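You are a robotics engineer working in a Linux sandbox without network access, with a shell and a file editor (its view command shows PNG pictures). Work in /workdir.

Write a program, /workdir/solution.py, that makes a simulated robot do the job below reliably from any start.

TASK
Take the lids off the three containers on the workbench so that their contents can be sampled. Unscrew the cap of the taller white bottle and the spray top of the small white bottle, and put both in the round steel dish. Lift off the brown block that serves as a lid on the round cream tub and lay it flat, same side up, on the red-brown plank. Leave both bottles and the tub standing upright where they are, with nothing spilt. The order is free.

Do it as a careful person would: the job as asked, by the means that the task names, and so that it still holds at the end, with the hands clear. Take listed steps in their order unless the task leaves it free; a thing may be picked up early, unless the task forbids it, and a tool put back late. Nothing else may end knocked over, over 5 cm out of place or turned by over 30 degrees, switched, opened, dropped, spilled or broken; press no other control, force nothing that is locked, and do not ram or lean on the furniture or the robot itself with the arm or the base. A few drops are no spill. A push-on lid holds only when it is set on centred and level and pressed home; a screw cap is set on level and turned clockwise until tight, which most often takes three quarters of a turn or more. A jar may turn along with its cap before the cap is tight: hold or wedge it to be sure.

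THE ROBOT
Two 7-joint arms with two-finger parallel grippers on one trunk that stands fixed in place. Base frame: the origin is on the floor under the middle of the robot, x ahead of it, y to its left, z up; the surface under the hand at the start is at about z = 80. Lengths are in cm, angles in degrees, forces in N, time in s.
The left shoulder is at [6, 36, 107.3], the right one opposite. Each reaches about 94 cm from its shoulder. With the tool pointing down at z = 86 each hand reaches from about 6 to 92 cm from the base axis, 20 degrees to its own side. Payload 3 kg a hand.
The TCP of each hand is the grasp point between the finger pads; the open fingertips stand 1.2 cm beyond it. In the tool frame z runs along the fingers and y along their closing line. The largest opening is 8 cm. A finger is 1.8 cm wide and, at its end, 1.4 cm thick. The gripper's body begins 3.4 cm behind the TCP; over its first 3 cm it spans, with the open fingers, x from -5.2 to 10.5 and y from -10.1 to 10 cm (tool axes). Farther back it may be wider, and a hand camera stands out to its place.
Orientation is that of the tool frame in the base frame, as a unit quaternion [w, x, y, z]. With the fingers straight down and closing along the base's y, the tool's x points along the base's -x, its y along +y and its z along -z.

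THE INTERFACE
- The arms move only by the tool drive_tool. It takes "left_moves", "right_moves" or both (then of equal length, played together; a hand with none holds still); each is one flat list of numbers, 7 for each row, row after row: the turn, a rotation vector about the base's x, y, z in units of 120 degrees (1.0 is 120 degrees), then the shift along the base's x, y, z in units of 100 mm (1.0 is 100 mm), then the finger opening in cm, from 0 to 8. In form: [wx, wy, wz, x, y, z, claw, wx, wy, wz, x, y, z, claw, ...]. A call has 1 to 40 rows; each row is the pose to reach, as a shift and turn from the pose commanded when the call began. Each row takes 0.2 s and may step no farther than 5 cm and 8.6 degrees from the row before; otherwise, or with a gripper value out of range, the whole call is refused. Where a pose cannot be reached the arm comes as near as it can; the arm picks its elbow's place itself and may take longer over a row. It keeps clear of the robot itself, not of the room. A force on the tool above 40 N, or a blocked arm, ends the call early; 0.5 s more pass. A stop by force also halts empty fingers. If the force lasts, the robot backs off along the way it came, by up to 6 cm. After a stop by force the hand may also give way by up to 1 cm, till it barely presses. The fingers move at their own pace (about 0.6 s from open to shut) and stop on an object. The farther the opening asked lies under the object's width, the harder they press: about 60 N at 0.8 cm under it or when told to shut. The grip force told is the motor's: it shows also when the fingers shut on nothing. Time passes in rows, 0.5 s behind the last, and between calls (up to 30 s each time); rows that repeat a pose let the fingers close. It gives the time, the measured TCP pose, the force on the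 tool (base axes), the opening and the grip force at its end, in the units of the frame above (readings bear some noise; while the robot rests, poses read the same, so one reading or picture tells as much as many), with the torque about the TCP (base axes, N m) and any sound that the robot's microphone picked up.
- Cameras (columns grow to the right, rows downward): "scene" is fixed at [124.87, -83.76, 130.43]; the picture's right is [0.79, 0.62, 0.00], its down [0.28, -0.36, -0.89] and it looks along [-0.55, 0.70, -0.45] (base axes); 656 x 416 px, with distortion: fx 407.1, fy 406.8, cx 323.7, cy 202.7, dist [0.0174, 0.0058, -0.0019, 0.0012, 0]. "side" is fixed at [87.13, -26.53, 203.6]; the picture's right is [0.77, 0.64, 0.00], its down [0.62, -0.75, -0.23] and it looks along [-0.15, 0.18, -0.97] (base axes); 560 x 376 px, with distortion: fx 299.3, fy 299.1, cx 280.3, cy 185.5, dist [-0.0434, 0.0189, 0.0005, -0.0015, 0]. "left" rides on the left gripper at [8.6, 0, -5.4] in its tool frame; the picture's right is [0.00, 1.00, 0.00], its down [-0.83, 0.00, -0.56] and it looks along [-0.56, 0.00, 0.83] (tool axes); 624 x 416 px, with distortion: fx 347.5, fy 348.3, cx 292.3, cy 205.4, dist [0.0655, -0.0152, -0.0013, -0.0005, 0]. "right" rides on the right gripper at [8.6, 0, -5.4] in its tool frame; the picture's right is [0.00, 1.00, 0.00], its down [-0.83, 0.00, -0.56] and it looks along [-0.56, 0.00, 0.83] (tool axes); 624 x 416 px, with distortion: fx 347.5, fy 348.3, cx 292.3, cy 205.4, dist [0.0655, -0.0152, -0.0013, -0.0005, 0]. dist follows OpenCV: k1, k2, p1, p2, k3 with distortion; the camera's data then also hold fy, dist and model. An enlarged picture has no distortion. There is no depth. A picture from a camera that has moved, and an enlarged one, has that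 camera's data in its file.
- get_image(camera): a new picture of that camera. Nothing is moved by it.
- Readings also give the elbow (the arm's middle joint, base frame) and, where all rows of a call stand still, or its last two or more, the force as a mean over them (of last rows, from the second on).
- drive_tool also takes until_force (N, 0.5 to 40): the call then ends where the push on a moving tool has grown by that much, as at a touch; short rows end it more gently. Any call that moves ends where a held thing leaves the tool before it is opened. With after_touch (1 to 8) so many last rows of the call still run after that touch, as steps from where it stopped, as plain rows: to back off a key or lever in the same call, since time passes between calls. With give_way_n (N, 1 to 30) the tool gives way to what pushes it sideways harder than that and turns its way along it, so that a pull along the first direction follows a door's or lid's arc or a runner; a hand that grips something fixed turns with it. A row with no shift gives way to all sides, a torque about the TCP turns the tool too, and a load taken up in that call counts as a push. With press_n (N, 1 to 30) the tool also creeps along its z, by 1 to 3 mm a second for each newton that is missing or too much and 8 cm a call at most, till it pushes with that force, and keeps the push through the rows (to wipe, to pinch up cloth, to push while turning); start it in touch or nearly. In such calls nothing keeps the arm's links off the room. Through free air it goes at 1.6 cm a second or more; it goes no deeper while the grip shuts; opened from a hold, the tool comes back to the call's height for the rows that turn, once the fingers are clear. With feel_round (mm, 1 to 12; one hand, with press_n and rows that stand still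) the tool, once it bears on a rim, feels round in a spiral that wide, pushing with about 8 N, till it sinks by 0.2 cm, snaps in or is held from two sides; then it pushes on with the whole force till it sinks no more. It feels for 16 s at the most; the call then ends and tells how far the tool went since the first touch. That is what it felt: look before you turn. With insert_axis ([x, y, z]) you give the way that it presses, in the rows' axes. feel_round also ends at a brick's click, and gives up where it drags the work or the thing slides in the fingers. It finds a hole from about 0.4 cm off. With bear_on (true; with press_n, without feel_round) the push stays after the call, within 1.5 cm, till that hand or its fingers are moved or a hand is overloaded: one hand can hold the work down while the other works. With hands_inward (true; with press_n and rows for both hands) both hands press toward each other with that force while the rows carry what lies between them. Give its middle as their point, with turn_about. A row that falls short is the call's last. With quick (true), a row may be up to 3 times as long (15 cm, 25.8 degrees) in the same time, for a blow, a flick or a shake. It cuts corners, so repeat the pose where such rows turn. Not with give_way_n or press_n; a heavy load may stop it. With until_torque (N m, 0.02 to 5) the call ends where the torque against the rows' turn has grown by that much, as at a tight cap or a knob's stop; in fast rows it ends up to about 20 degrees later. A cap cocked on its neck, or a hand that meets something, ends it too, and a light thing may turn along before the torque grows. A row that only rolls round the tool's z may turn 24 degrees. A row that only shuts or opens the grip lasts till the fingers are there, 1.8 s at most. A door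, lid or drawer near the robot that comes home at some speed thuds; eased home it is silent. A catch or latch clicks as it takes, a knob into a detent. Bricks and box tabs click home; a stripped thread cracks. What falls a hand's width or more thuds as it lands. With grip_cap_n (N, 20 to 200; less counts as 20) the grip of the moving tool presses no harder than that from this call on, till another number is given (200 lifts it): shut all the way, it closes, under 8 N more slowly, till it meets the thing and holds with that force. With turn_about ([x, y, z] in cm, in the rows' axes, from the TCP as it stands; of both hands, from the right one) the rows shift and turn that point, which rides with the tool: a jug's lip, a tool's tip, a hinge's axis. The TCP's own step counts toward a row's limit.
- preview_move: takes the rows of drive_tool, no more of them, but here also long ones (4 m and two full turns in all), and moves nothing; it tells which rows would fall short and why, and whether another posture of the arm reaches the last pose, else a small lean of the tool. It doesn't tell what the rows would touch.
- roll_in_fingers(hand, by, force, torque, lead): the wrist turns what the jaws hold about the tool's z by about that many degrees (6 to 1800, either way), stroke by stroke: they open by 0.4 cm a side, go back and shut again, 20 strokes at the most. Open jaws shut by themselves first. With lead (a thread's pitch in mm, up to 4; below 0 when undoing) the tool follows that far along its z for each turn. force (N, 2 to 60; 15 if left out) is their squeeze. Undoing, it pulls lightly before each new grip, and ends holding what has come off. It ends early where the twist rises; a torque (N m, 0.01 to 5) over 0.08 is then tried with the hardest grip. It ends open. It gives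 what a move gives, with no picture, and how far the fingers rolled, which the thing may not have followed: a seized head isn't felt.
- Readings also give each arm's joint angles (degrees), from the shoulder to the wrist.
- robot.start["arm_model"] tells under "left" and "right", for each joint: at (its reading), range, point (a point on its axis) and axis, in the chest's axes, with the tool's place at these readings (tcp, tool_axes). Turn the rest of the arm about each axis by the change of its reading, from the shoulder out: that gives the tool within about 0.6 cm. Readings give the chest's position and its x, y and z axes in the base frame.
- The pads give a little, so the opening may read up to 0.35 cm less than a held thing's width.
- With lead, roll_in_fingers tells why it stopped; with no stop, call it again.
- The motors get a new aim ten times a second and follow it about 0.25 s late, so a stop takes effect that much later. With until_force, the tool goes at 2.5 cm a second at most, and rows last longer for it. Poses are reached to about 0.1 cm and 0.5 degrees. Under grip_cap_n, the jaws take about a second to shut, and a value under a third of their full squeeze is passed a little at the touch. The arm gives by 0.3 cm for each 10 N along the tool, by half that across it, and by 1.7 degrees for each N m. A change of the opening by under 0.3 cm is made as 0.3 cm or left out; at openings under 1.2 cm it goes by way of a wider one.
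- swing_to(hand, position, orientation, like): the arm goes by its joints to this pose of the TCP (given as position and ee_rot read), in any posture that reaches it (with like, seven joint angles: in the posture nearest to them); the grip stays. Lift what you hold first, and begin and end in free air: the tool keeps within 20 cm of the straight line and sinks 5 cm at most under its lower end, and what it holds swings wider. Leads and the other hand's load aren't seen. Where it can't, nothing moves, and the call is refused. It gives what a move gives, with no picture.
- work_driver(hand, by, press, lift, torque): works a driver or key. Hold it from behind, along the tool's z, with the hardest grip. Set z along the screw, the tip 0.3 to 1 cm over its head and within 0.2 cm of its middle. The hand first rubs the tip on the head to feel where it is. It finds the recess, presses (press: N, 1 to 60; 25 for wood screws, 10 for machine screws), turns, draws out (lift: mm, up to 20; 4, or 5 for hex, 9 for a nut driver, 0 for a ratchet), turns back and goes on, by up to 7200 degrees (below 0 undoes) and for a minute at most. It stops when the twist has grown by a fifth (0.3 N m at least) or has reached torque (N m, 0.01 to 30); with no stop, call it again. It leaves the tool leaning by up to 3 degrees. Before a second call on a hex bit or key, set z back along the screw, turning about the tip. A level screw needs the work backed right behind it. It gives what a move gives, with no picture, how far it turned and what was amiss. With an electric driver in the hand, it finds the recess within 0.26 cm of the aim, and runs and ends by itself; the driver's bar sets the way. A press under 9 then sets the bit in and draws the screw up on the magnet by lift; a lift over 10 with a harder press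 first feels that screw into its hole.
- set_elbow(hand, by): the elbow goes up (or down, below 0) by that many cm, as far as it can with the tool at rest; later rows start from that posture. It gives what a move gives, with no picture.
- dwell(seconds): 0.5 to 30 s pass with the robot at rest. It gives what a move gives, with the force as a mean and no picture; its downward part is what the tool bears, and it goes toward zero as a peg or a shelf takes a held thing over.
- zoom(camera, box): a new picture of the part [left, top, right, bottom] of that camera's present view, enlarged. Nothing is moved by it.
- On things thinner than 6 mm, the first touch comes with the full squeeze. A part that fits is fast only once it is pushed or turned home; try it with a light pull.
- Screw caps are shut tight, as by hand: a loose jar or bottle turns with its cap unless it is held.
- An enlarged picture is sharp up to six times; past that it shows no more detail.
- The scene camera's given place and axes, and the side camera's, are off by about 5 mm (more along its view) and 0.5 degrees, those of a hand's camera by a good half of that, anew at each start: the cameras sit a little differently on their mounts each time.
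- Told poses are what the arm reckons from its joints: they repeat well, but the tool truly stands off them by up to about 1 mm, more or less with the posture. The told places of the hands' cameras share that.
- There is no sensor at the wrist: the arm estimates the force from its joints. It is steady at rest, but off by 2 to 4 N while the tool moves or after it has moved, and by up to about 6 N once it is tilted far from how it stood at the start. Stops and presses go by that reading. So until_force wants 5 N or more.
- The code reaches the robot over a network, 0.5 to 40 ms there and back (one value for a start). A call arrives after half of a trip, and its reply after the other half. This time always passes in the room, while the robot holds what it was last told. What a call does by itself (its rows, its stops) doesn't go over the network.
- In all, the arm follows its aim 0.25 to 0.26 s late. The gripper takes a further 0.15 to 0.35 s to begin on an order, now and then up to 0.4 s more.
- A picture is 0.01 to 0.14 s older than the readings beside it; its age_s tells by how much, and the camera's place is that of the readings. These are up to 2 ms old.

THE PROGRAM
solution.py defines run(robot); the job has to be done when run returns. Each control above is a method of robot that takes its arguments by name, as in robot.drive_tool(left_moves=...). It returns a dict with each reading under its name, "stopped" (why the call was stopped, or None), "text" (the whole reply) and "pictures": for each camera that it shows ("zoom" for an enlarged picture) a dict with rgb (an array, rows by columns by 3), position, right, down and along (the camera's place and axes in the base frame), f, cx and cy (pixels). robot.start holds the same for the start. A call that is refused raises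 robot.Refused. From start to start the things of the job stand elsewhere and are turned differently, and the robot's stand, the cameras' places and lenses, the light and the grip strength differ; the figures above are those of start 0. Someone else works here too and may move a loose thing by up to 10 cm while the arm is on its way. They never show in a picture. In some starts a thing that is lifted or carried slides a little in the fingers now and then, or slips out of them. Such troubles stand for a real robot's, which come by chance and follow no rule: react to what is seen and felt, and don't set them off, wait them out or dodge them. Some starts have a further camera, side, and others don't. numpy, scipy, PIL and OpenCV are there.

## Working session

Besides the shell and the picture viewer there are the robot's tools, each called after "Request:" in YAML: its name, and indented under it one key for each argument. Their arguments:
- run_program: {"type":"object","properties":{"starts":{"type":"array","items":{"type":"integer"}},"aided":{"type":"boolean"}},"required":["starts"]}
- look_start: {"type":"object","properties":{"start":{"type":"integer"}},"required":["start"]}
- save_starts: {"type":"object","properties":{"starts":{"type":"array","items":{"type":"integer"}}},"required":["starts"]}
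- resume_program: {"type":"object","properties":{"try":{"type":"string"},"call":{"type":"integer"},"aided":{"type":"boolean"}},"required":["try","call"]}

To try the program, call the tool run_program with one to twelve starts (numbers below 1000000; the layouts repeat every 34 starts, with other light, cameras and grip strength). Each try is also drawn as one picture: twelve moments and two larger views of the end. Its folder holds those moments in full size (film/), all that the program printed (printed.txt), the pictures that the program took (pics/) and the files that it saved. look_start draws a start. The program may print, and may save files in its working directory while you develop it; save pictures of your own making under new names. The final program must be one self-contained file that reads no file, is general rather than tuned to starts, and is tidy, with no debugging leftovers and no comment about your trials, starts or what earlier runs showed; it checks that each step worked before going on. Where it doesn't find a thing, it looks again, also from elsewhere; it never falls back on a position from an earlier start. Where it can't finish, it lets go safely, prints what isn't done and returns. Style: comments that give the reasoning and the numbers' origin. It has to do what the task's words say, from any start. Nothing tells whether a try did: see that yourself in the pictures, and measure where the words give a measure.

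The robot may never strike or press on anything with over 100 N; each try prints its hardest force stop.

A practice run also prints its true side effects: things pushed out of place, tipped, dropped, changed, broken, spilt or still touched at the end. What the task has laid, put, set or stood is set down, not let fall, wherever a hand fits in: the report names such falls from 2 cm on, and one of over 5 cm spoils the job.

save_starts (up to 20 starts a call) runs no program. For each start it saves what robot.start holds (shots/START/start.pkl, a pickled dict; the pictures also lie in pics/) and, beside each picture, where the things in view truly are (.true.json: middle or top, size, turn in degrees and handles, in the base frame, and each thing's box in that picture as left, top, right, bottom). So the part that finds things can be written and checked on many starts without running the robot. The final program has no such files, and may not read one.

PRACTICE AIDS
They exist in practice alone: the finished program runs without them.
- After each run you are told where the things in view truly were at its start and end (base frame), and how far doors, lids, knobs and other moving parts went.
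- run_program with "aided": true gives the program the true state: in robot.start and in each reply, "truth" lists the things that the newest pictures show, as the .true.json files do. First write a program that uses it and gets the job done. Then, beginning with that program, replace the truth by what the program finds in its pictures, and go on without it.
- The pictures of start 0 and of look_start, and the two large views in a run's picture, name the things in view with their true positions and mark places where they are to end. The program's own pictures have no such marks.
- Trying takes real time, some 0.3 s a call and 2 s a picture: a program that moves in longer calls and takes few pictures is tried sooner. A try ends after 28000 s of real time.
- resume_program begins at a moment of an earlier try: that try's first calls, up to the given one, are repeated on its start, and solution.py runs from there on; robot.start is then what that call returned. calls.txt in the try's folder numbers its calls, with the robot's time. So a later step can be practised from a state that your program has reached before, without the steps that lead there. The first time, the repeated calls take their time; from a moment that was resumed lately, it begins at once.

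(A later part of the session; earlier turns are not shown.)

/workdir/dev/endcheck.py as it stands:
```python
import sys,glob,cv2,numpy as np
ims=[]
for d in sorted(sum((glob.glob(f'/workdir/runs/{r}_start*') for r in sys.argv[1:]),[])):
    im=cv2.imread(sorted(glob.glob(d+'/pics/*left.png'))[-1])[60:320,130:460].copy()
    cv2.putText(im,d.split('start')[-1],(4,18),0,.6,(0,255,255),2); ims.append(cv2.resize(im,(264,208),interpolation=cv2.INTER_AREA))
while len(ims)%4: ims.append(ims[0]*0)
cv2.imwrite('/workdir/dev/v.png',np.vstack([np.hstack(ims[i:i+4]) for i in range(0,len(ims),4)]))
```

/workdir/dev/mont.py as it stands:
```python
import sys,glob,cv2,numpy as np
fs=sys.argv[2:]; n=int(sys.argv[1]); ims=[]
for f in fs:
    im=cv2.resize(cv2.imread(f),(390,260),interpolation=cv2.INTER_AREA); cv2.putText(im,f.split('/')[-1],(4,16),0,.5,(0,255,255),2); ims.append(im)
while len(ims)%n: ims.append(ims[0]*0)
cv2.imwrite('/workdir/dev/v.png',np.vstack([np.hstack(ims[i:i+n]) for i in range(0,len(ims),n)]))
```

Request:
run_program:
  starts: [1114,1115,1116,1117,1118,1119,1120,1121,1122,1123]

```text
start 1114: the program ran to its end; ended at 303 s after 210 calls; force stops 0; side effects: none; picture: runs/081_start1114/film.png
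truly, at the start (base frame, cm): refill bottle middle [60.3, 20.8, 87.4], turned 11.0 degrees; steel parts dish middle [65.8, 40.3, 81.9], turned 4.0 degrees; small spray bottle middle [67.1, 2.8, 85.1], turned -42.0 degrees; sanding block middle [68.0, -10.0, 90.0], turned 90.0 degrees; hardwood plank middle [63.0, -36.5, 80.9], turned 103.0 degrees; bottle cap middle [60.3, 20.8, 94.3], turned 11.0 degrees; spray button middle [67.1, 2.8, 91.5], slid to -0.0 (shut 0.0, open 0.4); sprayer collar middle [67.1, 2.8, 89.8], turned -42.0 degrees; screw tub middle [68.0, -10.0, 84.3], turned 90.0 degrees
truly, at the end (base frame, cm): refill bottle middle [60.3, 20.4, 87.4], turned 7.0 degrees; steel parts dish middle [65.8, 40.3, 81.9], turned 4.0 degrees; small spray bottle middle [67.1, 2.7, 85.1], turned -37.0 degrees; sanding block middle [63.1, -36.5, 83.3], turned 103.0 degrees; hardwood plank middle [63.0, -36.5, 80.9], turned 103.0 degrees; spray button middle [65.0, 39.7, 82.8], slid to -0.0 (shut 0.0, open 0.4); sprayer collar middle [65.0, 39.7, 81.1], turned -40.0 degrees; bottle cap middle [67.2, 41.1, 81.2], turned -19.0 degrees
truly, parts that move: spray button slides from 0 (shut) to 4 (open) mm: -0 at the start, -0 to -0 on the way, -0 at the end; blower trigger slides from 0 (shut) to 7 (open) mm: -0 at the start, -0 to -0 on the way, -0 at the end

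start 1115: the program ran to its end; ended at 316 s after 210 calls; force stops 0; side effects: none; picture: runs/081_start1115/film.png
truly, at the start (base frame, cm): refill bottle middle [56.3, 3.1, 87.4], turned 80.0 degrees; steel parts dish middle [63.3, 57.8, 81.9], turned -11.0 degrees; small spray bottle middle [56.0, 28.8, 85.1], turned 107.0 degrees; sanding block middle [73.0, -10.0, 90.0], turned 90.0 degrees; hardwood plank middle [83.8, -33.9, 80.9], turned -152.0 degrees; spray button middle [56.0, 28.8, 91.5], slid to -0.0 (shut 0.0, open 0.4); sprayer collar middle [56.0, 28.8, 89.8], turned 107.0 degrees; bottle cap middle [56.3, 3.1, 94.3], turned 80.0 degrees; screw tub middle [73.0, -10.0, 84.3], turned 90.0 degrees
truly, at the end (base frame, cm): refill bottle middle [56.3, 3.3, 87.4], turned 85.0 degrees; steel parts dish middle [63.3, 57.8, 81.9], turned -11.0 degrees; small spray bottle middle [56.0, 28.8, 85.1], turned 111.0 degrees; sanding block middle [83.9, -33.8, 83.3], turned 29.0 degrees; hardwood plank middle [83.8, -33.9, 80.9], turned -152.0 degrees
truly, parts that move: spray button slides from 0 (shut) to 4 (open) mm: -0 at the start, -0 to -0 on the way, -0 at the end; blower trigger slides from 0 (shut) to 7 (open) mm: -0 at the start, -0 to -0 on the way, -0 at the end; battery release button slides from 0 (shut) to 4 (open) mm: -0 at the start, -0 to -0 on the way, -0 at the end

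start 1116: the program ran to its end; ended at 315 s after 224 calls; force stops 0; side effects: none; picture: runs/081_start1116/film.png
truly, at the start (base frame, cm): refill bottle middle [63.0, 11.6, 87.4], turned -33.0 degrees; steel parts dish middle [59.8, 45.2, 81.9], turned -168.0 degrees; small spray bottle middle [55.5, 22.2, 85.1], turned -159.0 degrees; sanding block middle [73.0, -5.0, 90.0], turned 90.0 degrees; hardwood plank middle [78.3, -17.5, 80.9], turned -179.0 degrees; spray button middle [55.5, 22.2, 91.5], slid to -0.0 (shut 0.0, open 0.4); sprayer collar middle [55.5, 22.2, 89.8], turned -159.0 degrees; bottle cap middle [63.0, 11.6, 94.3], turned -33.0 degrees; screw tub middle [73.0, -5.0, 84.3], turned 90.0 degrees
truly, at the end (base frame, cm): refill bottle middle [62.7, 11.9, 87.4], turned -30.0 degrees; steel parts dish middle [59.8, 45.2, 81.9], turned -168.0 degrees; small spray bottle middle [55.4, 22.2, 85.1], turned -159.0 degrees; sanding block middle [78.4, -17.4, 83.3], turned 2.0 degrees; hardwood plank middle [78.3, -17.5, 80.9], turned -179.0 degrees; spray button middle [60.2, 46.2, 82.8], slid to -0.0 (shut 0.0, open 0.4); bottle cap middle [59.2, 43.7, 81.2], turned -152.0 degrees; sprayer collar middle [60.2, 46.2, 81.1], turned 36.0 degrees
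truly, parts that move: spray button slides from 0 (shut) to 4 (open) mm: -0 at the start, -0 to -0 on the way, -0 at the end

start 1117: the program ran to its end; ended at 387 s after 278 calls; force stops 0; side effects: none; picture: runs/081_start1117/film.png
truly, at the start (base frame, cm): refill bottle middle [65.3, 5.8, 87.4], turned -137.0 degrees; steel parts dish middle [73.6, 47.0, 81.9], turned -33.0 degrees; small spray bottle middle [72.6, 10.6, 85.1], turned 171.0 degrees; sanding block middle [78.0, -10.0, 90.0], turned 90.0 degrees; hardwood plank middle [78.5, -26.9, 80.9], turned 161.0 degrees; spray button middle [72.6, 10.6, 91.5], slid to -0.0 (shut 0.0, open 0.4); bottle cap middle [65.3, 5.8, 94.3], turned -137.0 degrees; sprayer collar middle [72.6, 10.6, 89.8], turned 171.0 degrees; screw tub middle [78.0, -10.0, 84.3], turned 90.0 degrees
truly, at the end (base frame, cm): refill bottle middle [65.1, 5.2, 87.4], turned -144.0 degrees; steel parts dish middle [73.6, 47.0, 81.9], turned -33.0 degrees; small spray bottle middle [72.6, 10.9, 85.1], turned 172.0 degrees; sanding block middle [78.5, -26.7, 83.3], turned 161.0 degrees; hardwood plank middle [78.5, -26.9, 80.9], turned 161.0 degrees
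truly, parts that move: spray button slides from 0 (shut) to 4 (open) mm: -0 at the start, -0 to -0 on the way, -0 at the end; blower trigger slides from 0 (shut) to 7 (open) mm: -0 at the start, -0 to -0 on the way, -0 at the end
the left hand did not arrive: stopped in row 8 (left hand): the held thing left the tool; the commanded pose is now the measured one; looking again

start 1118: the program ran to its end; ended at 335 s after 238 calls; force stops 0; side effects: none; picture: runs/081_start1118/film.png
truly, at the start (base frame, cm): refill bottle middle [53.9, 25.5, 87.4], turned 155.0 degrees; steel parts dish middle [67.6, 49.4, 81.9], turned -7.0 degrees; small spray bottle middle [67.1, 31.6, 85.1], turned 9.0 degrees; sanding block middle [73.0, -5.0, 90.0], turned 90.0 degrees; hardwood plank middle [73.7, -31.2, 80.9], turned 170.0 degrees; bottle cap middle [53.9, 25.5, 94.3], turned 155.0 degrees; spray button middle [67.1, 31.6, 91.5], slid to -0.0 (shut 0.0, open 0.4); sprayer collar middle [67.1, 31.6, 89.8], turned 9.0 degrees; screw tub middle [73.0, -5.0, 84.3], turned 90.0 degrees
truly, at the end (base frame, cm): refill bottle middle [53.9, 25.5, 87.4], turned 156.0 degrees; steel parts dish middle [67.6, 49.4, 81.9], turned -7.0 degrees; small spray bottle middle [67.1, 31.7, 85.1], turned 9.0 degrees; sanding block middle [73.7, -31.2, 83.3], turned 171.0 degrees; hardwood plank middle [73.7, -31.2, 80.9], turned 170.0 degrees; spray button middle [66.5, 51.9, 82.8], slid to -0.0 (shut 0.0, open 0.4)
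truly, parts that move: spray button slides from 0 (shut) to 4 (open) mm: -0 at the start, -0 to -0 on the way, -0 at the end

start 1119: the program ran to its end; ended at 364 s after 259 calls; force stops 0; side effects: none; picture: runs/081_start1119/film.png
truly, at the start (base frame, cm): refill bottle middle [60.3, 27.4, 87.4], turned 5.0 degrees; steel parts dish middle [75.1, 44.3, 81.9], turned -86.0 degrees; small spray bottle middle [81.3, 13.4, 85.1], turned 27.0 degrees; sanding block middle [78.0, -5.0, 90.0], turned 90.0 degrees; hardwood plank middle [81.3, -37.5, 80.9], turned 85.0 degrees; bottle cap middle [60.3, 27.4, 94.3], turned 5.0 degrees; spray button middle [81.3, 13.4, 91.5], slid to -0.0 (shut 0.0, open 0.4); sprayer collar middle [81.3, 13.4, 89.8], turned 27.0 degrees; screw tub middle [78.0, -5.0, 84.3], turned 90.0 degrees
truly, at the end (base frame, cm): refill bottle middle [60.3, 27.5, 87.4], turned 4.0 degrees; steel parts dish middle [75.1, 44.3, 81.9], turned -86.0 degrees; small spray bottle middle [81.1, 13.5, 85.1], turned 27.0 degrees; sanding block middle [81.3, -37.5, 83.3], turned 85.0 degrees; hardwood plank middle [81.3, -37.5, 80.9], turned 85.0 degrees
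truly, parts that move: spray button slides from 0 (shut) to 4 (open) mm: -0 at the start, -0 to -0 on the way, -0 at the end

start 1120: the program ran to its end; ended at 357 s after 248 calls; force stops 0; side effects: none; picture: runs/081_start1120/film.png
truly, at the start (base frame, cm): refill bottle middle [60.6, 4.0, 87.4], turned 134.0 degrees; steel parts dish middle [58.8, 41.1, 81.9], turned -21.0 degrees; small spray bottle middle [68.1, 16.0, 85.1], turned 11.0 degrees; sanding block middle [73.0, -5.0, 90.0], turned 90.0 degrees; hardwood plank middle [82.0, -26.0, 80.9], turned -171.0 degrees; spray button middle [68.1, 16.0, 91.5], slid to -0.0 (shut 0.0, open 0.4); bottle cap middle [60.6, 4.0, 94.3], turned 134.0 degrees; sprayer collar middle [68.1, 16.0, 89.8], turned 11.0 degrees; screw tub middle [73.0, -5.0, 84.3], turned 90.0 degrees
truly, at the end (base frame, cm): refill bottle middle [60.8, 4.0, 87.4], turned 135.0 degrees; steel parts dish middle [58.8, 41.1, 81.9], turned -21.0 degrees; small spray bottle middle [68.1, 16.1, 85.1], turned 16.0 degrees; sanding block middle [81.9, -25.9, 83.3], turned 9.0 degrees; hardwood plank middle [82.0, -26.0, 80.9], turned -171.0 degrees; spray button middle [57.9, 40.5, 82.8], slid to -0.0 (shut 0.0, open 0.4); sprayer collar middle [57.9, 40.5, 81.1], turned 8.0 degrees; bottle cap middle [60.1, 42.0, 81.2], turned 134.0 degrees
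truly, parts that move: spray button slides from 0 (shut) to 4 (open) mm: -0 at the start, -0 to -0 on the way, -0 at the end

start 1121: the program ran to its end; ended at 299 s after 204 calls; force stops 0; side effects: none; picture: runs/081_start1121/film.png
truly, at the start (base frame, cm): refill bottle middle [53.4, -1.9, 87.4], turned 122.0 degrees; steel parts dish middle [62.7, 44.9, 81.9], turned 92.0 degrees; small spray bottle middle [64.8, 25.6, 85.1], turned 72.0 degrees; sanding block middle [73.0, -10.0, 90.0], turned 90.0 degrees; hardwood plank middle [84.4, -23.0, 80.9], turned 3.0 degrees; spray button middle [64.8, 25.6, 91.5], slid to -0.0 (shut 0.0, open 0.4); sprayer collar middle [64.8, 25.6, 89.8], turned 72.0 degrees; bottle cap middle [53.4, -1.9, 94.3], turned 122.0 degrees; screw tub middle [73.0, -10.0, 84.3], turned 90.0 degrees
truly, at the end (base frame, cm): refill bottle middle [53.2, -1.8, 87.4], turned 121.0 degrees; steel parts dish middle [62.7, 44.9, 81.9], turned 92.0 degrees; small spray bottle middle [64.6, 26.0, 85.1], turned 80.0 degrees; sanding block middle [84.3, -23.1, 83.3], turned 4.0 degrees; hardwood plank middle [84.4, -23.0, 80.9], turned 3.0 degrees; spray button middle [62.5, 47.5, 82.8], slid to -0.0 (shut 0.0, open 0.4); bottle cap middle [63.3, 43.5, 81.2], turned 33.0 degrees; sprayer collar middle [62.5, 47.5, 81.1], turned 101.0 degrees
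truly, parts that move: spray button slides from 0 (shut) to 4 (open) mm: -0 at the start, -0 to -0 on the way, -0 at the end

start 1122: the program ran to its end; ended at 354 s after 250 calls; force stops 0; side effects: none; picture: runs/081_start1122/film.png
truly, at the start (base frame, cm): refill bottle middle [74.5, 32.3, 87.4], turned -115.0 degrees; steel parts dish middle [60.4, 53.2, 81.9], turned -151.0 degrees; small spray bottle middle [66.4, 24.0, 85.1], turned -83.0 degrees; sanding block middle [73.0, -5.0, 90.0], turned 90.0 degrees; hardwood plank middle [86.5, -34.0, 80.9], turned 161.0 degrees; spray button middle [66.4, 24.0, 91.5], slid to -0.0 (shut 0.0, open 0.4); bottle cap middle [74.5, 32.3, 94.3], turned -115.0 degrees; sprayer collar middle [66.4, 24.0, 89.8], turned -83.0 degrees; screw tub middle [73.0, -5.0, 84.3], turned 90.0 degrees
truly, at the end (base frame, cm): refill bottle middle [74.5, 32.4, 87.4], turned -110.0 degrees; steel parts dish middle [60.4, 53.2, 81.9], turned -151.0 degrees; small spray bottle middle [66.4, 24.0, 85.1], turned -83.0 degrees; sanding block middle [86.5, -33.9, 83.3], turned -19.0 degrees; hardwood plank middle [86.5, -34.0, 80.9], turned 161.0 degrees; spray button middle [60.1, 52.3, 82.8], slid to -0.0 (shut 0.0, open 0.4); sprayer collar middle [60.1, 52.3, 81.1], turned -162.0 degrees; bottle cap middle [60.9, 54.8, 81.2], turned -118.0 degrees
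truly, parts that move: spray button slides from 0 (shut) to 4 (open) mm: -0 at the start, -0 to -0 on the way, -0 at the end; battery release button slides from 0 (shut) to 4 (open) mm: -0 at the start, -0 to -0 on the way, -0 at the end; blower trigger slides from 0 (shut) to 7 (open) mm: -0 at the start, -0 to -0 on the way, -0 at the end

start 1123: the program ran to its end; ended at 305 s after 211 calls; force stops 0; side effects: none; picture: runs/081_start1123/film.png
truly, at the start (base frame, cm): refill bottle middle [60.5, -1.2, 87.4], turned -170.0 degrees; steel parts dish middle [55.4, 33.0, 81.9], turned -11.0 degrees; small spray bottle middle [71.1, 16.6, 85.1], turned -42.0 degrees; sanding block middle [68.0, -10.0, 90.0], turned 90.0 degrees; hardwood plank middle [61.4, -39.0, 80.9], turned -84.0 degrees; bottle cap middle [60.5, -1.2, 94.3], turned -170.0 degrees; spray button middle [71.1, 16.6, 91.5], slid to -0.0 (shut 0.0, open 0.4); screw tub middle [68.0, -10.0, 84.3], turned 90.0 degrees; sprayer collar middle [71.1, 16.6, 89.8], turned -42.0 degrees
truly, at the end (base frame, cm): refill bottle middle [60.5, -1.0, 87.4], turned -170.0 degrees; steel parts dish middle [55.4, 33.0, 81.9], turned -11.0 degrees; small spray bottle middle [71.1, 16.8, 85.1], turned -42.0 degrees; sanding block middle [61.5, -39.0, 83.3], turned 96.0 degrees; hardwood plank middle [61.4, -39.0, 80.9], turned -84.0 degrees; spray button middle [54.4, 32.5, 82.8], slid to -0.0 (shut 0.0, open 0.4); sprayer collar middle [54.4, 32.5, 81.1], turned -50.0 degrees; bottle cap middle [56.2, 34.4, 81.2], turned -140.0 degrees
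truly, parts that move: spray button slides from 0 (shut) to 4 (open) mm: -0 at the start, -0 to -0 on the way, -0 at the end
```

```bash
cd /workdir; for d in runs/08[01]_*; do [ -s $d/printed.txt ] && echo $d && cat $d/printed.txt; done; python dev/endcheck.py 080 081
```

```text
runs/081_start1117
the left hand did not arrive: stopped in row 8 (left hand): the held thing left the tool; the commanded pose is now the measured one; looking again
```

View /workdir/dev/v.png

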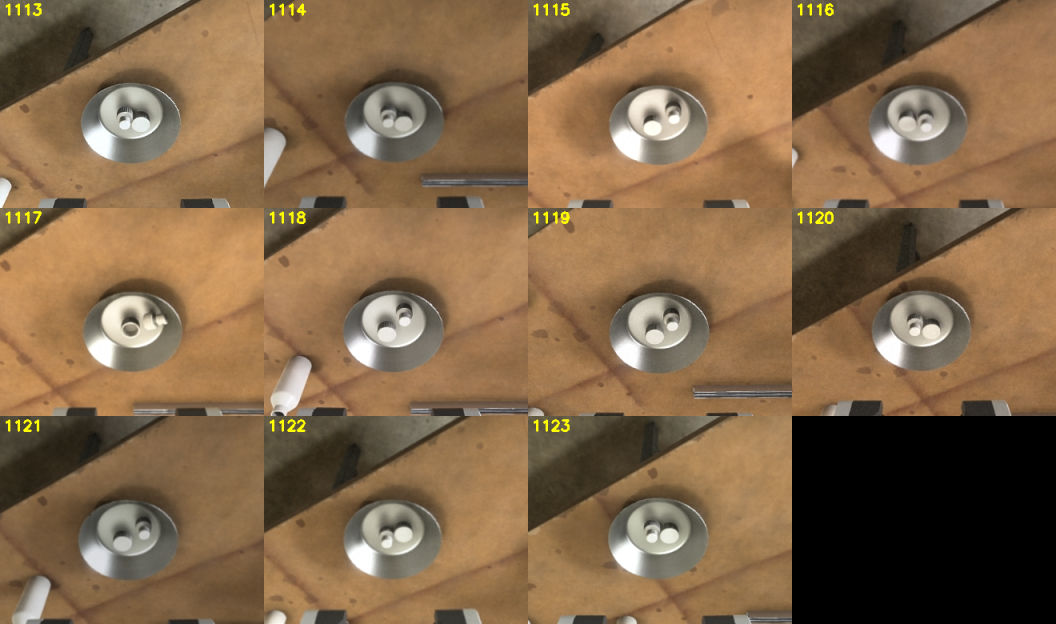

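```bash
cd /workdir; ls runs/081_start1117/pics/*left.png | xargs -n1 basename | cut -c1-3 | tr '\n' ' '; python dev/mont.py 3 $(ls runs/081_start1117/pics/*left.png | awk -F/ '{n=substr($NF,1,3)+0} n>120 && n<185' | awk 'NR%2==1' | head -6); cmp solution.py dev/final_e.py
```

```text
000 001 004 008 011 065 068 077 079 090 132 135 139 142 145 150 152 162 164 170 172 178 184 187 190 194 198 200 210 212 220 222 232 254 260 274 278 280 290 292 295 298 301 
```

View /workdir/dev/v.png

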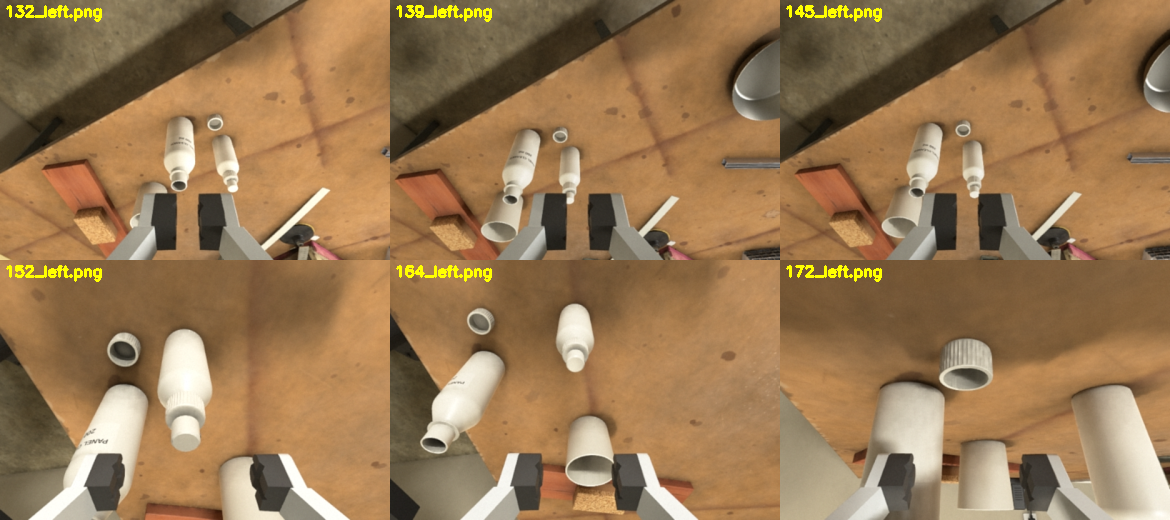

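Request:
run_program:
  starts: [1124,1125,1126,1127,1128,1129,1130,1131,1132,1133,1134,1135]

```text
start 1124: the program ran to its end; ended at 354 s after 238 calls; force stops 0; side effects: none; picture: runs/082_start1124/film.png
truly, at the start (base frame, cm): refill bottle middle [63.1, 11.1, 87.4], turned -127.0 degrees; steel parts dish middle [66.7, 48.0, 81.9], turned -84.0 degrees; small spray bottle middle [73.6, 17.3, 85.1], turned 164.0 degrees; sanding block middle [73.0, -10.0, 90.0], turned 90.0 degrees; hardwood plank middle [57.5, -40.9, 80.9], turned 88.0 degrees; bottle cap middle [63.1, 11.1, 94.3], turned -127.0 degrees; spray button middle [73.6, 17.3, 91.5], slid to -0.0 (shut 0.0, open 0.4); sprayer collar middle [73.6, 17.3, 89.8], turned 164.0 degrees; screw tub middle [73.0, -10.0, 84.3], turned 90.0 degrees
truly, at the end (base frame, cm): refill bottle middle [63.0, 11.1, 87.4], turned -127.0 degrees; steel parts dish middle [66.7, 48.0, 81.9], turned -84.0 degrees; small spray bottle middle [73.6, 17.3, 85.1], turned 169.0 degrees; sanding block middle [57.5, -40.9, 83.3], turned 88.0 degrees; hardwood plank middle [57.5, -40.9, 80.9], turned 88.0 degrees; spray button middle [66.1, 47.2, 82.8], slid to -0.0 (shut 0.0, open 0.4); sprayer collar middle [66.1, 47.2, 81.1], turned 157.0 degrees; bottle cap middle [66.2, 49.7, 81.2], turned -157.0 degrees
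truly, parts that move: spray button slides from 0 (shut) to 4 (open) mm: -0 at the start, -0 to -0 on the way, -0 at the end; battery release button slides from 0 (shut) to 4 (open) mm: -0 at the start, -0 to -0 on the way, -0 at the end

start 1125: the program ran to its end; ended at 364 s after 247 calls; force stops 0; side effects: none; picture: runs/082_start1125/film.png
truly, at the start (base frame, cm): refill bottle middle [55.1, 7.4, 87.4], turned -105.0 degrees; steel parts dish middle [58.1, 66.7, 81.9], turned -143.0 degrees; small spray bottle middle [68.6, 24.7, 85.1], turned 91.0 degrees; sanding block middle [68.0, 0.0, 90.0], turned 90.0 degrees; hardwood plank middle [67.6, -32.0, 80.9], turned 174.0 degrees; bottle cap middle [55.1, 7.4, 94.3], turned -105.0 degrees; spray button middle [68.6, 24.7, 91.5], slid to -0.0 (shut 0.0, open 0.4); sprayer collar middle [68.6, 24.7, 89.8], turned 91.0 degrees; screw tub middle [68.0, 0.0, 84.3], turned 90.0 degrees
truly, at the end (base frame, cm): refill bottle middle [55.0, 7.5, 87.4], turned -102.0 degrees; steel parts dish middle [58.1, 66.7, 81.9], turned -143.0 degrees; small spray bottle middle [68.6, 24.8, 85.1], turned 91.0 degrees; sanding block middle [67.7, -31.9, 83.3], turned 174.0 degrees; hardwood plank middle [67.6, -32.0, 80.9], turned 174.0 degrees
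truly, parts that move: spray button slides from 0 (shut) to 4 (open) mm: -0 at the start, -0 to -0 on the way, -0 at the end; battery release button slides from 0 (shut) to 4 (open) mm: -0 at the start, -0 to -0 on the way, -0 at the end

start 1126: the program ran to its end; ended at 346 s after 238 calls; force stops 0; side effects: none; picture: runs/082_start1126/film.png
truly, at the start (base frame, cm): refill bottle middle [53.4, 17.4, 87.4], turned 94.0 degrees; steel parts dish middle [76.4, 25.2, 81.9], turned 134.0 degrees; small spray bottle middle [59.2, 25.5, 85.1], turned 46.0 degrees; sanding block middle [73.0, -5.0, 90.0], turned 90.0 degrees; hardwood plank middle [87.2, -24.1, 80.9], turned -166.0 degrees; bottle cap middle [53.4, 17.4, 94.3], turned 94.0 degrees; spray button middle [59.2, 25.5, 91.5], slid to -0.0 (shut 0.0, open 0.4); sprayer collar middle [59.2, 25.5, 89.8], turned 46.0 degrees; screw tub middle [73.0, -5.0, 84.3], turned 90.0 degrees
truly, at the end (base frame, cm): refill bottle middle [53.6, 17.4, 87.4], turned 95.0 degrees; steel parts dish middle [76.4, 25.2, 81.9], turned 134.0 degrees; small spray bottle middle [59.4, 25.4, 85.1], turned 46.0 degrees; sanding block middle [86.9, -23.9, 83.3], turned 14.0 degrees; hardwood plank middle [87.2, -24.1, 80.9], turned -166.0 degrees
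truly, parts that move: spray button slides from 0 (shut) to 4 (open) mm: -0 at the start, -0 to -0 on the way, -0 at the end; battery release button slides from 0 (shut) to 4 (open) mm: -0 at the start, -0 to -0 on the way, -0 at the end

start 1127: the program ran to its end; ended at 356 s after 240 calls; force stops 0; side effects: none; picture: runs/082_start1127/film.png
truly, at the start (base frame, cm): refill bottle middle [75.1, 18.7, 87.4], turned 111.0 degrees; steel parts dish middle [67.5, 52.6, 81.9], turned -16.0 degrees; small spray bottle middle [75.2, 37.5, 85.1], turned 163.0 degrees; sanding block middle [78.0, 0.0, 90.0], turned 90.0 degrees; hardwood plank middle [67.5, -31.5, 80.9], turned 127.0 degrees; spray button middle [75.2, 37.5, 91.5], slid to -0.0 (shut 0.0, open 0.4); sprayer collar middle [75.2, 37.5, 89.8], turned 163.0 degrees; screw tub middle [78.0, 0.0, 84.3], turned 90.0 degrees; bottle cap middle [75.1, 18.7, 94.3], turned 111.0 degrees
truly, at the end (base frame, cm): refill bottle middle [75.1, 18.8, 87.4], turned 113.0 degrees; steel parts dish middle [67.5, 52.6, 81.9], turned -16.0 degrees; small spray bottle middle [75.2, 37.6, 85.1], turned 163.0 degrees; sanding block middle [67.4, -31.4, 83.3], turned 127.0 degrees; hardwood plank middle [67.5, -31.5, 80.9], turned 127.0 degrees; spray button middle [66.9, 51.7, 82.8], slid to -0.0 (shut 0.0, open 0.4)
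truly, parts that move: spray button slides from 0 (shut) to 4 (open) mm: -0 at the start, -0 to -0 on the way, -0 at the end

start 1128: the program ran to its end; ended at 406 s after 281 calls; force stops 0; side effects: none; picture: runs/082_start1128/film.png
truly, at the start (base frame, cm): refill bottle middle [64.6, 19.6, 87.4], turned -130.0 degrees; steel parts dish middle [62.9, 57.3, 81.9], turned 174.0 degrees; small spray bottle middle [59.2, 8.1, 85.1], turned -56.0 degrees; sanding block middle [73.0, -5.0, 90.0], turned 90.0 degrees; hardwood plank middle [79.8, -32.4, 80.9], turned 172.0 degrees; bottle cap middle [64.6, 19.6, 94.3], turned -130.0 degrees; screw tub middle [73.0, -5.0, 84.3], turned 90.0 degrees; spray button middle [59.2, 8.1, 91.5], slid to -0.0 (shut 0.0, open 0.4); sprayer collar middle [59.2, 8.1, 89.8], turned -56.0 degrees
truly, at the end (base frame, cm): refill bottle middle [64.6, 19.5, 87.4], turned -131.0 degrees; steel parts dish middle [62.9, 57.3, 81.9], turned 174.0 degrees; small spray bottle middle [59.2, 8.1, 85.1], turned -56.0 degrees; sanding block middle [79.9, -32.2, 83.3], turned 172.0 degrees; hardwood plank middle [79.8, -32.4, 80.9], turned 172.0 degrees; spray button middle [61.9, 58.1, 82.8], slid to -0.0 (shut 0.0, open 0.4)
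truly, parts that move: spray button slides from 0 (shut) to 4 (open) mm: -0 at the start, -0 to -0 on the way, -0 at the end; blower trigger slides from 0 (shut) to 7 (open) mm: -0 at the start, -0 to -0 on the way, -0 at the end; battery release button slides from 0 (shut) to 4 (open) mm: -0 at the start, -0 to -0 on the way, -0 at the end

start 1129: the program ran to its end; ended at 384 s after 271 calls; force stops 0; side effects: none; picture: runs/082_start1129/film.png
truly, at the start (base frame, cm): refill bottle middle [75.5, 29.1, 87.4], turned 39.0 degrees; steel parts dish middle [74.0, 53.4, 81.9], turned 173.0 degrees; small spray bottle middle [58.9, 36.2, 85.1], turned 75.0 degrees; sanding block middle [78.0, -5.0, 90.0], turned 90.0 degrees; hardwood plank middle [63.6, -22.0, 80.9], turned 82.0 degrees; spray button middle [58.9, 36.2, 91.5], slid to -0.0 (shut 0.0, open 0.4); sprayer collar middle [58.9, 36.2, 89.8], turned 75.0 degrees; bottle cap middle [75.5, 29.1, 94.3], turned 39.0 degrees; screw tub middle [78.0, -5.0, 84.3], turned 90.0 degrees
truly, at the end (base frame, cm): refill bottle middle [75.4, 29.2, 87.4], turned 38.0 degrees; steel parts dish middle [74.0, 53.4, 81.9], turned 173.0 degrees; small spray bottle middle [59.1, 36.3, 85.1], turned 80.0 degrees; sanding block middle [63.7, -21.9, 83.3], turned 82.0 degrees; hardwood plank middle [63.6, -22.0, 80.9], turned 82.0 degrees
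truly, parts that move: spray button slides from 0 (shut) to 4 (open) mm: -0 at the start, -0 to -0 on the way, -0 at the end; battery release button slides from 0 (shut) to 4 (open) mm: -0 at the start, -0 to -0 on the way, -0 at the end
the hands cannot work on the tall bottle here; looking again

start 1130: the program ran to its end; ended at 361 s after 244 calls; force stops 0; side effects: none; picture: runs/082_start1130/film.png
truly, at the start (base frame, cm): refill bottle middle [65.7, 11.7, 87.4], turned -113.0 degrees; steel parts dish middle [63.0, 41.5, 81.9], turned 86.0 degrees; small spray bottle middle [65.5, 25.0, 85.1], turned 166.0 degrees; sanding block middle [73.0, 0.0, 90.0], turned 90.0 degrees; hardwood plank middle [72.3, -31.6, 80.9], turned 158.0 degrees; spray button middle [65.5, 25.0, 91.5], slid to -0.0 (shut 0.0, open 0.4); sprayer collar middle [65.5, 25.0, 89.8], turned 166.0 degrees; bottle cap middle [65.7, 11.7, 94.3], turned -113.0 degrees; screw tub middle [73.0, 0.0, 84.3], turned 90.0 degrees
truly, at the end (base frame, cm): refill bottle middle [65.6, 11.6, 87.4], turned -113.0 degrees; steel parts dish middle [63.0, 41.5, 81.9], turned 86.0 degrees; small spray bottle middle [65.5, 25.1, 85.1], turned 169.0 degrees; sanding block middle [72.5, -31.6, 83.3], turned 158.0 degrees; hardwood plank middle [72.3, -31.6, 80.9], turned 158.0 degrees; spray button middle [62.4, 40.8, 82.8], slid to -0.0 (shut 0.0, open 0.4); sprayer collar middle [62.4, 40.8, 81.1], turned 156.0 degrees; bottle cap middle [63.9, 43.1, 81.2], turned -114.0 degrees
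truly, parts that move: spray button slides from 0 (shut) to 4 (open) mm: -0 at the start, -0 to -0 on the way, -0 at the end

start 1131: the program ran to its end; ended at 309 s after 204 calls; force stops 0; side effects: none; picture: runs/082_start1131/film.png
truly, at the start (base frame, cm): refill bottle middle [70.8, 18.5, 87.4], turned 68.0 degrees; steel parts dish middle [68.7, 64.6, 81.9], turned 123.0 degrees; small spray bottle middle [51.6, 28.0, 85.1], turned 32.0 degrees; sanding block middle [68.0, 0.0, 90.0], turned 90.0 degrees; hardwood plank middle [65.7, -29.6, 80.9], turned 161.0 degrees; spray button middle [51.6, 28.0, 91.5], slid to -0.0 (shut 0.0, open 0.4); sprayer collar middle [51.6, 28.0, 89.8], turned 32.0 degrees; bottle cap middle [70.8, 18.5, 94.3], turned 68.0 degrees; screw tub middle [68.0, 0.0, 84.3], turned 90.0 degrees
truly, at the end (base frame, cm): refill bottle middle [70.0, 17.7, 87.4], turned 92.0 degrees; steel parts dish middle [68.7, 64.6, 81.9], turned 123.0 degrees; small spray bottle middle [51.6, 28.0, 85.1], turned 34.0 degrees; sanding block middle [65.9, -29.5, 83.3], turned 161.0 degrees; hardwood plank middle [65.7, -29.6, 80.9], turned 161.0 degrees
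truly, parts that move: spray button slides from 0 (shut) to 4 (open) mm: -0 at the start, -0 to -0 on the way, -0 at the end; charge gauge key slides from 0 (shut) to 2 (open) mm: -0 at the start, -0 to -0 on the way, -0 at the end

start 1132: the program ran to its end; ended at 318 s after 204 calls; force stops 0; side effects: none; picture: runs/082_start1132/film.png
truly, at the start (base frame, cm): refill bottle middle [61.2, 35.8, 87.4], turned -82.0 degrees; steel parts dish middle [66.0, 54.2, 81.9], turned 19.0 degrees; small spray bottle middle [59.7, 12.4, 85.1], turned -110.0 degrees; sanding block middle [73.0, 0.0, 90.0], turned 90.0 degrees; hardwood plank middle [59.1, -11.9, 80.9], turned -98.0 degrees; bottle cap middle [61.2, 35.8, 94.3], turned -82.0 degrees; spray button middle [59.7, 12.4, 91.5], slid to -0.0 (shut 0.0, open 0.4); sprayer collar middle [59.7, 12.4, 89.8], turned -110.0 degrees
truly, at the end (base frame, cm): refill bottle middle [61.0, 35.8, 87.4], turned -79.0 degrees; steel parts dish middle [66.0, 54.2, 81.9], turned 19.0 degrees; small spray bottle middle [59.6, 12.1, 85.1], turned -107.0 degrees; sanding block middle [59.3, -12.0, 83.3], turned 82.0 degrees; hardwood plank middle [59.1, -11.9, 80.9], turned -98.0 degrees; spray button middle [65.0, 54.0, 82.8], slid to -0.0 (shut 0.0, open 0.4)
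truly, parts that move: spray button slides from 0 (shut) to 4 (open) mm: -0 at the start, -0 to -0 on the way, -0 at the end; blower trigger slides from 0 (shut) to 7 (open) mm: -0 at the start, -0 to -0 on the way, -0 at the end

start 1133: the program ran to its end; ended at 353 s after 240 calls; force stops 0; side effects: none; picture: runs/082_start1133/film.png
truly, at the start (base frame, cm): refill bottle middle [70.6, 33.9, 87.4], turned 164.0 degrees; steel parts dish middle [68.4, 54.0, 81.9], turned -140.0 degrees; small spray bottle middle [69.0, 12.0, 85.1], turned -77.0 degrees; sanding block middle [73.0, -5.0, 90.0], turned 90.0 degrees; hardwood plank middle [66.9, -34.5, 80.9], turned 99.0 degrees; bottle cap middle [70.6, 33.9, 94.3], turned 164.0 degrees; screw tub middle [73.0, -5.0, 84.3], turned 90.0 degrees; spray button middle [69.0, 12.0, 91.5], slid to -0.0 (shut 0.0, open 0.4); sprayer collar middle [69.0, 12.0, 89.8], turned -77.0 degrees
truly, at the end (base frame, cm): refill bottle middle [70.5, 34.0, 87.4], turned 165.0 degrees; steel parts dish middle [68.4, 54.0, 81.9], turned -140.0 degrees; small spray bottle middle [69.0, 12.1, 85.1], turned -77.0 degrees; sanding block middle [67.2, -34.7, 83.3], turned 99.0 degrees; hardwood plank middle [66.9, -34.5, 80.9], turned 99.0 degrees
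truly, parts that move: spray button slides from 0 (shut) to 4 (open) mm: -0 at the start, -0 to -0 on the way, -0 at the end

start 1134: the program ran to its end; ended at 358 s after 238 calls; force stops 0; side effects: none; picture: runs/082_start1134/film.png
truly, at the start (base frame, cm): refill bottle middle [55.3, 9.6, 87.4], turned -83.0 degrees; steel parts dish middle [62.4, 27.2, 81.9], turned -64.0 degrees; small spray bottle middle [70.7, 13.1, 85.1], turned -144.0 degrees; sanding block middle [73.0, -10.0, 90.0], turned 90.0 degrees; hardwood plank middle [83.9, -30.3, 80.9], turned -8.0 degrees; bottle cap middle [55.3, 9.6, 94.3], turned -83.0 degrees; spray button middle [70.7, 13.1, 91.5], slid to -0.0 (shut 0.0, open 0.4); sprayer collar middle [70.7, 13.1, 89.8], turned -144.0 degrees; screw tub middle [73.0, -10.0, 84.3], turned 90.0 degrees
truly, at the end (base frame, cm): refill bottle middle [55.2, 9.6, 87.4], turned -83.0 degrees; steel parts dish middle [62.4, 27.2, 81.9], turned -64.0 degrees; small spray bottle middle [70.7, 13.1, 85.1], turned -139.0 degrees; sanding block middle [84.0, -30.4, 83.3], turned 173.0 degrees; hardwood plank middle [83.9, -30.3, 80.9], turned -8.0 degrees; spray button middle [61.8, 28.1, 82.8], slid to -0.0 (shut 0.0, open 0.4); sprayer collar middle [61.8, 28.1, 81.1], turned 113.0 degrees; bottle cap middle [63.3, 25.9, 81.2], turned -173.0 degrees
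truly, parts that move: spray button slides from 0 (shut) to 4 (open) mm: -0 at the start, -0 to -0 on the way, -0 at the end

start 1135: the program ran to its end; ended at 398 s after 279 calls; force stops 0; side effects: none; picture: runs/082_start1135/film.png
truly, at the start (base frame, cm): refill bottle middle [76.8, 13.2, 87.4], turned -84.0 degrees; steel parts dish middle [59.8, 32.0, 81.9], turned -1.0 degrees; small spray bottle middle [69.1, 7.5, 85.1], turned 12.0 degrees; sanding block middle [73.0, -10.0, 90.0], turned 90.0 degrees; hardwood plank middle [89.2, -24.0, 80.9], turned 3.0 degrees; screw tub middle [73.0, -10.0, 84.3], turned 90.0 degrees; spray button middle [69.1, 7.5, 91.5], slid to -0.0 (shut 0.0, open 0.4); sprayer collar middle [69.1, 7.5, 89.8], turned 12.0 degrees; bottle cap middle [76.8, 13.2, 94.3], turned -84.0 degrees
truly, at the end (base frame, cm): refill bottle middle [76.7, 13.4, 87.4], turned -78.0 degrees; steel parts dish middle [59.8, 32.0, 81.9], turned -1.0 degrees; small spray bottle middle [69.1, 7.5, 85.1], turned 13.0 degrees; sanding block middle [89.0, -23.8, 83.3], turned 3.0 degrees; hardwood plank middle [89.2, -24.0, 80.9], turned 3.0 degrees; spray button middle [59.5, 31.3, 82.8], slid to -0.0 (shut 0.0, open 0.4); bottle cap middle [59.9, 33.8, 81.2], turned -140.0 degrees; sprayer collar middle [59.5, 31.3, 81.1], turned -32.0 degrees
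truly, parts that move: spray button slides from 0 (shut) to 4 (open) mm: -0 at the start, -0 to -0 on the way, -0 at the end
```

```bash
cd /workdir; python dev/endcheck.py 082; sed -n 88,112p runs/082_start1131/calls.txt | awk '{printf "%s:%s:%s  ",$1,$2,substr($4,1,5)}'
```

```text
88:130.5:drive  89:131.6:drive  90:134.5:drive  91:135.6:drive  92:139.3:drive  93:140.7:drive  94:141.8:drive  95:153.7:drive  96:153.7:get_i  97:162.3:drive  98:163.2:drive  99:164.5:drive  100:166.0:drive  101:166.0:get_i  102:168.6:swing  103:169.3:drive  104:170.4:drive  105:171.7:drive  106:171.7:get_i  107:172.9:drive  108:174.6:drive  109:177.1:swing  110:179.3:swing  111:180.1:drive  112:181.8:swing  
```

View /workdir/dev/v.png

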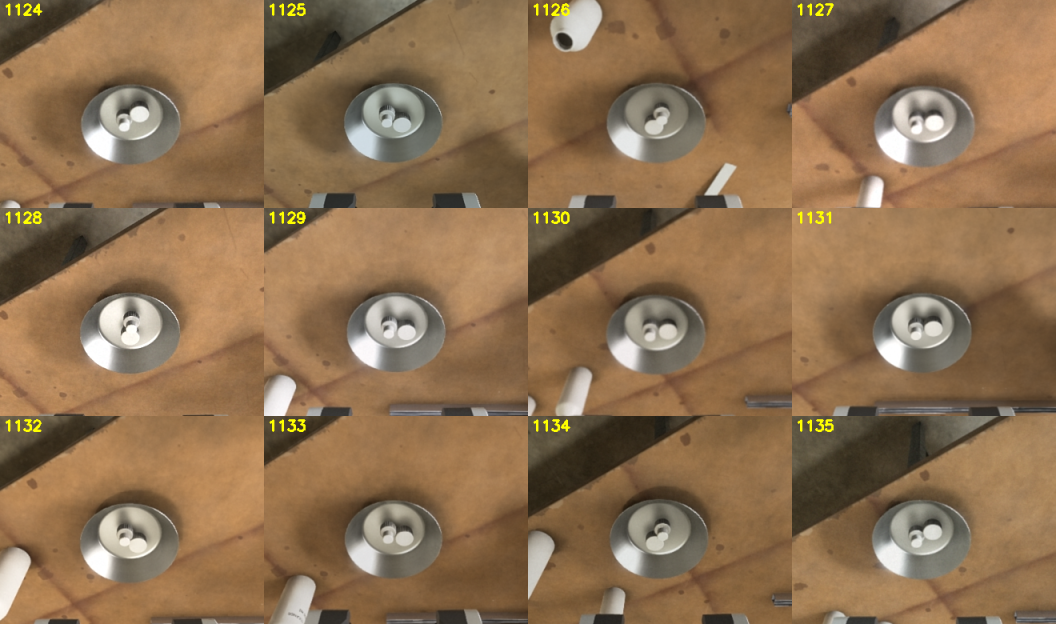

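```bash
cd /workdir && cmp solution.py dev/final_e.py && echo same && wc -l solution.py && ls runs | tail -15 && sed -n 90,115p runs/082_start1131/calls.txt | cut -c1-260
```

```text
same
1724 solution.py
081_start1121
081_start1122
081_start1123
082_start1124
082_start1125
082_start1126
082_start1127
082_start1128
082_start1129
082_start1130
082_start1131
082_start1132
082_start1133
082_start1134
082_start1135
90 134.5 s drive_tool
91 135.6 s drive_tool
92 139.3 s drive_tool
93 140.7 s drive_tool
94 141.8 s drive_tool
95 153.7 s drive_tool
96 153.7 s get_image
97 162.3 s drive_tool
98 163.2 s drive_tool
99 164.5 s drive_tool
100 166.0 s drive_tool
101 166.0 s get_image
102 168.6 s swing_to
103 169.3 s drive_tool
104 170.4 s drive_tool
105 171.7 s drive_tool
106 171.7 s get_image
107 172.9 s drive_tool
108 174.6 s drive_tool
109 177.1 s swing_to
110 179.3 s swing_to
111 180.1 s drive_tool
112 181.8 s swing_to
113 182.5 s drive_tool
114 182.6 s get_image
115 185.6 s swing_to
```

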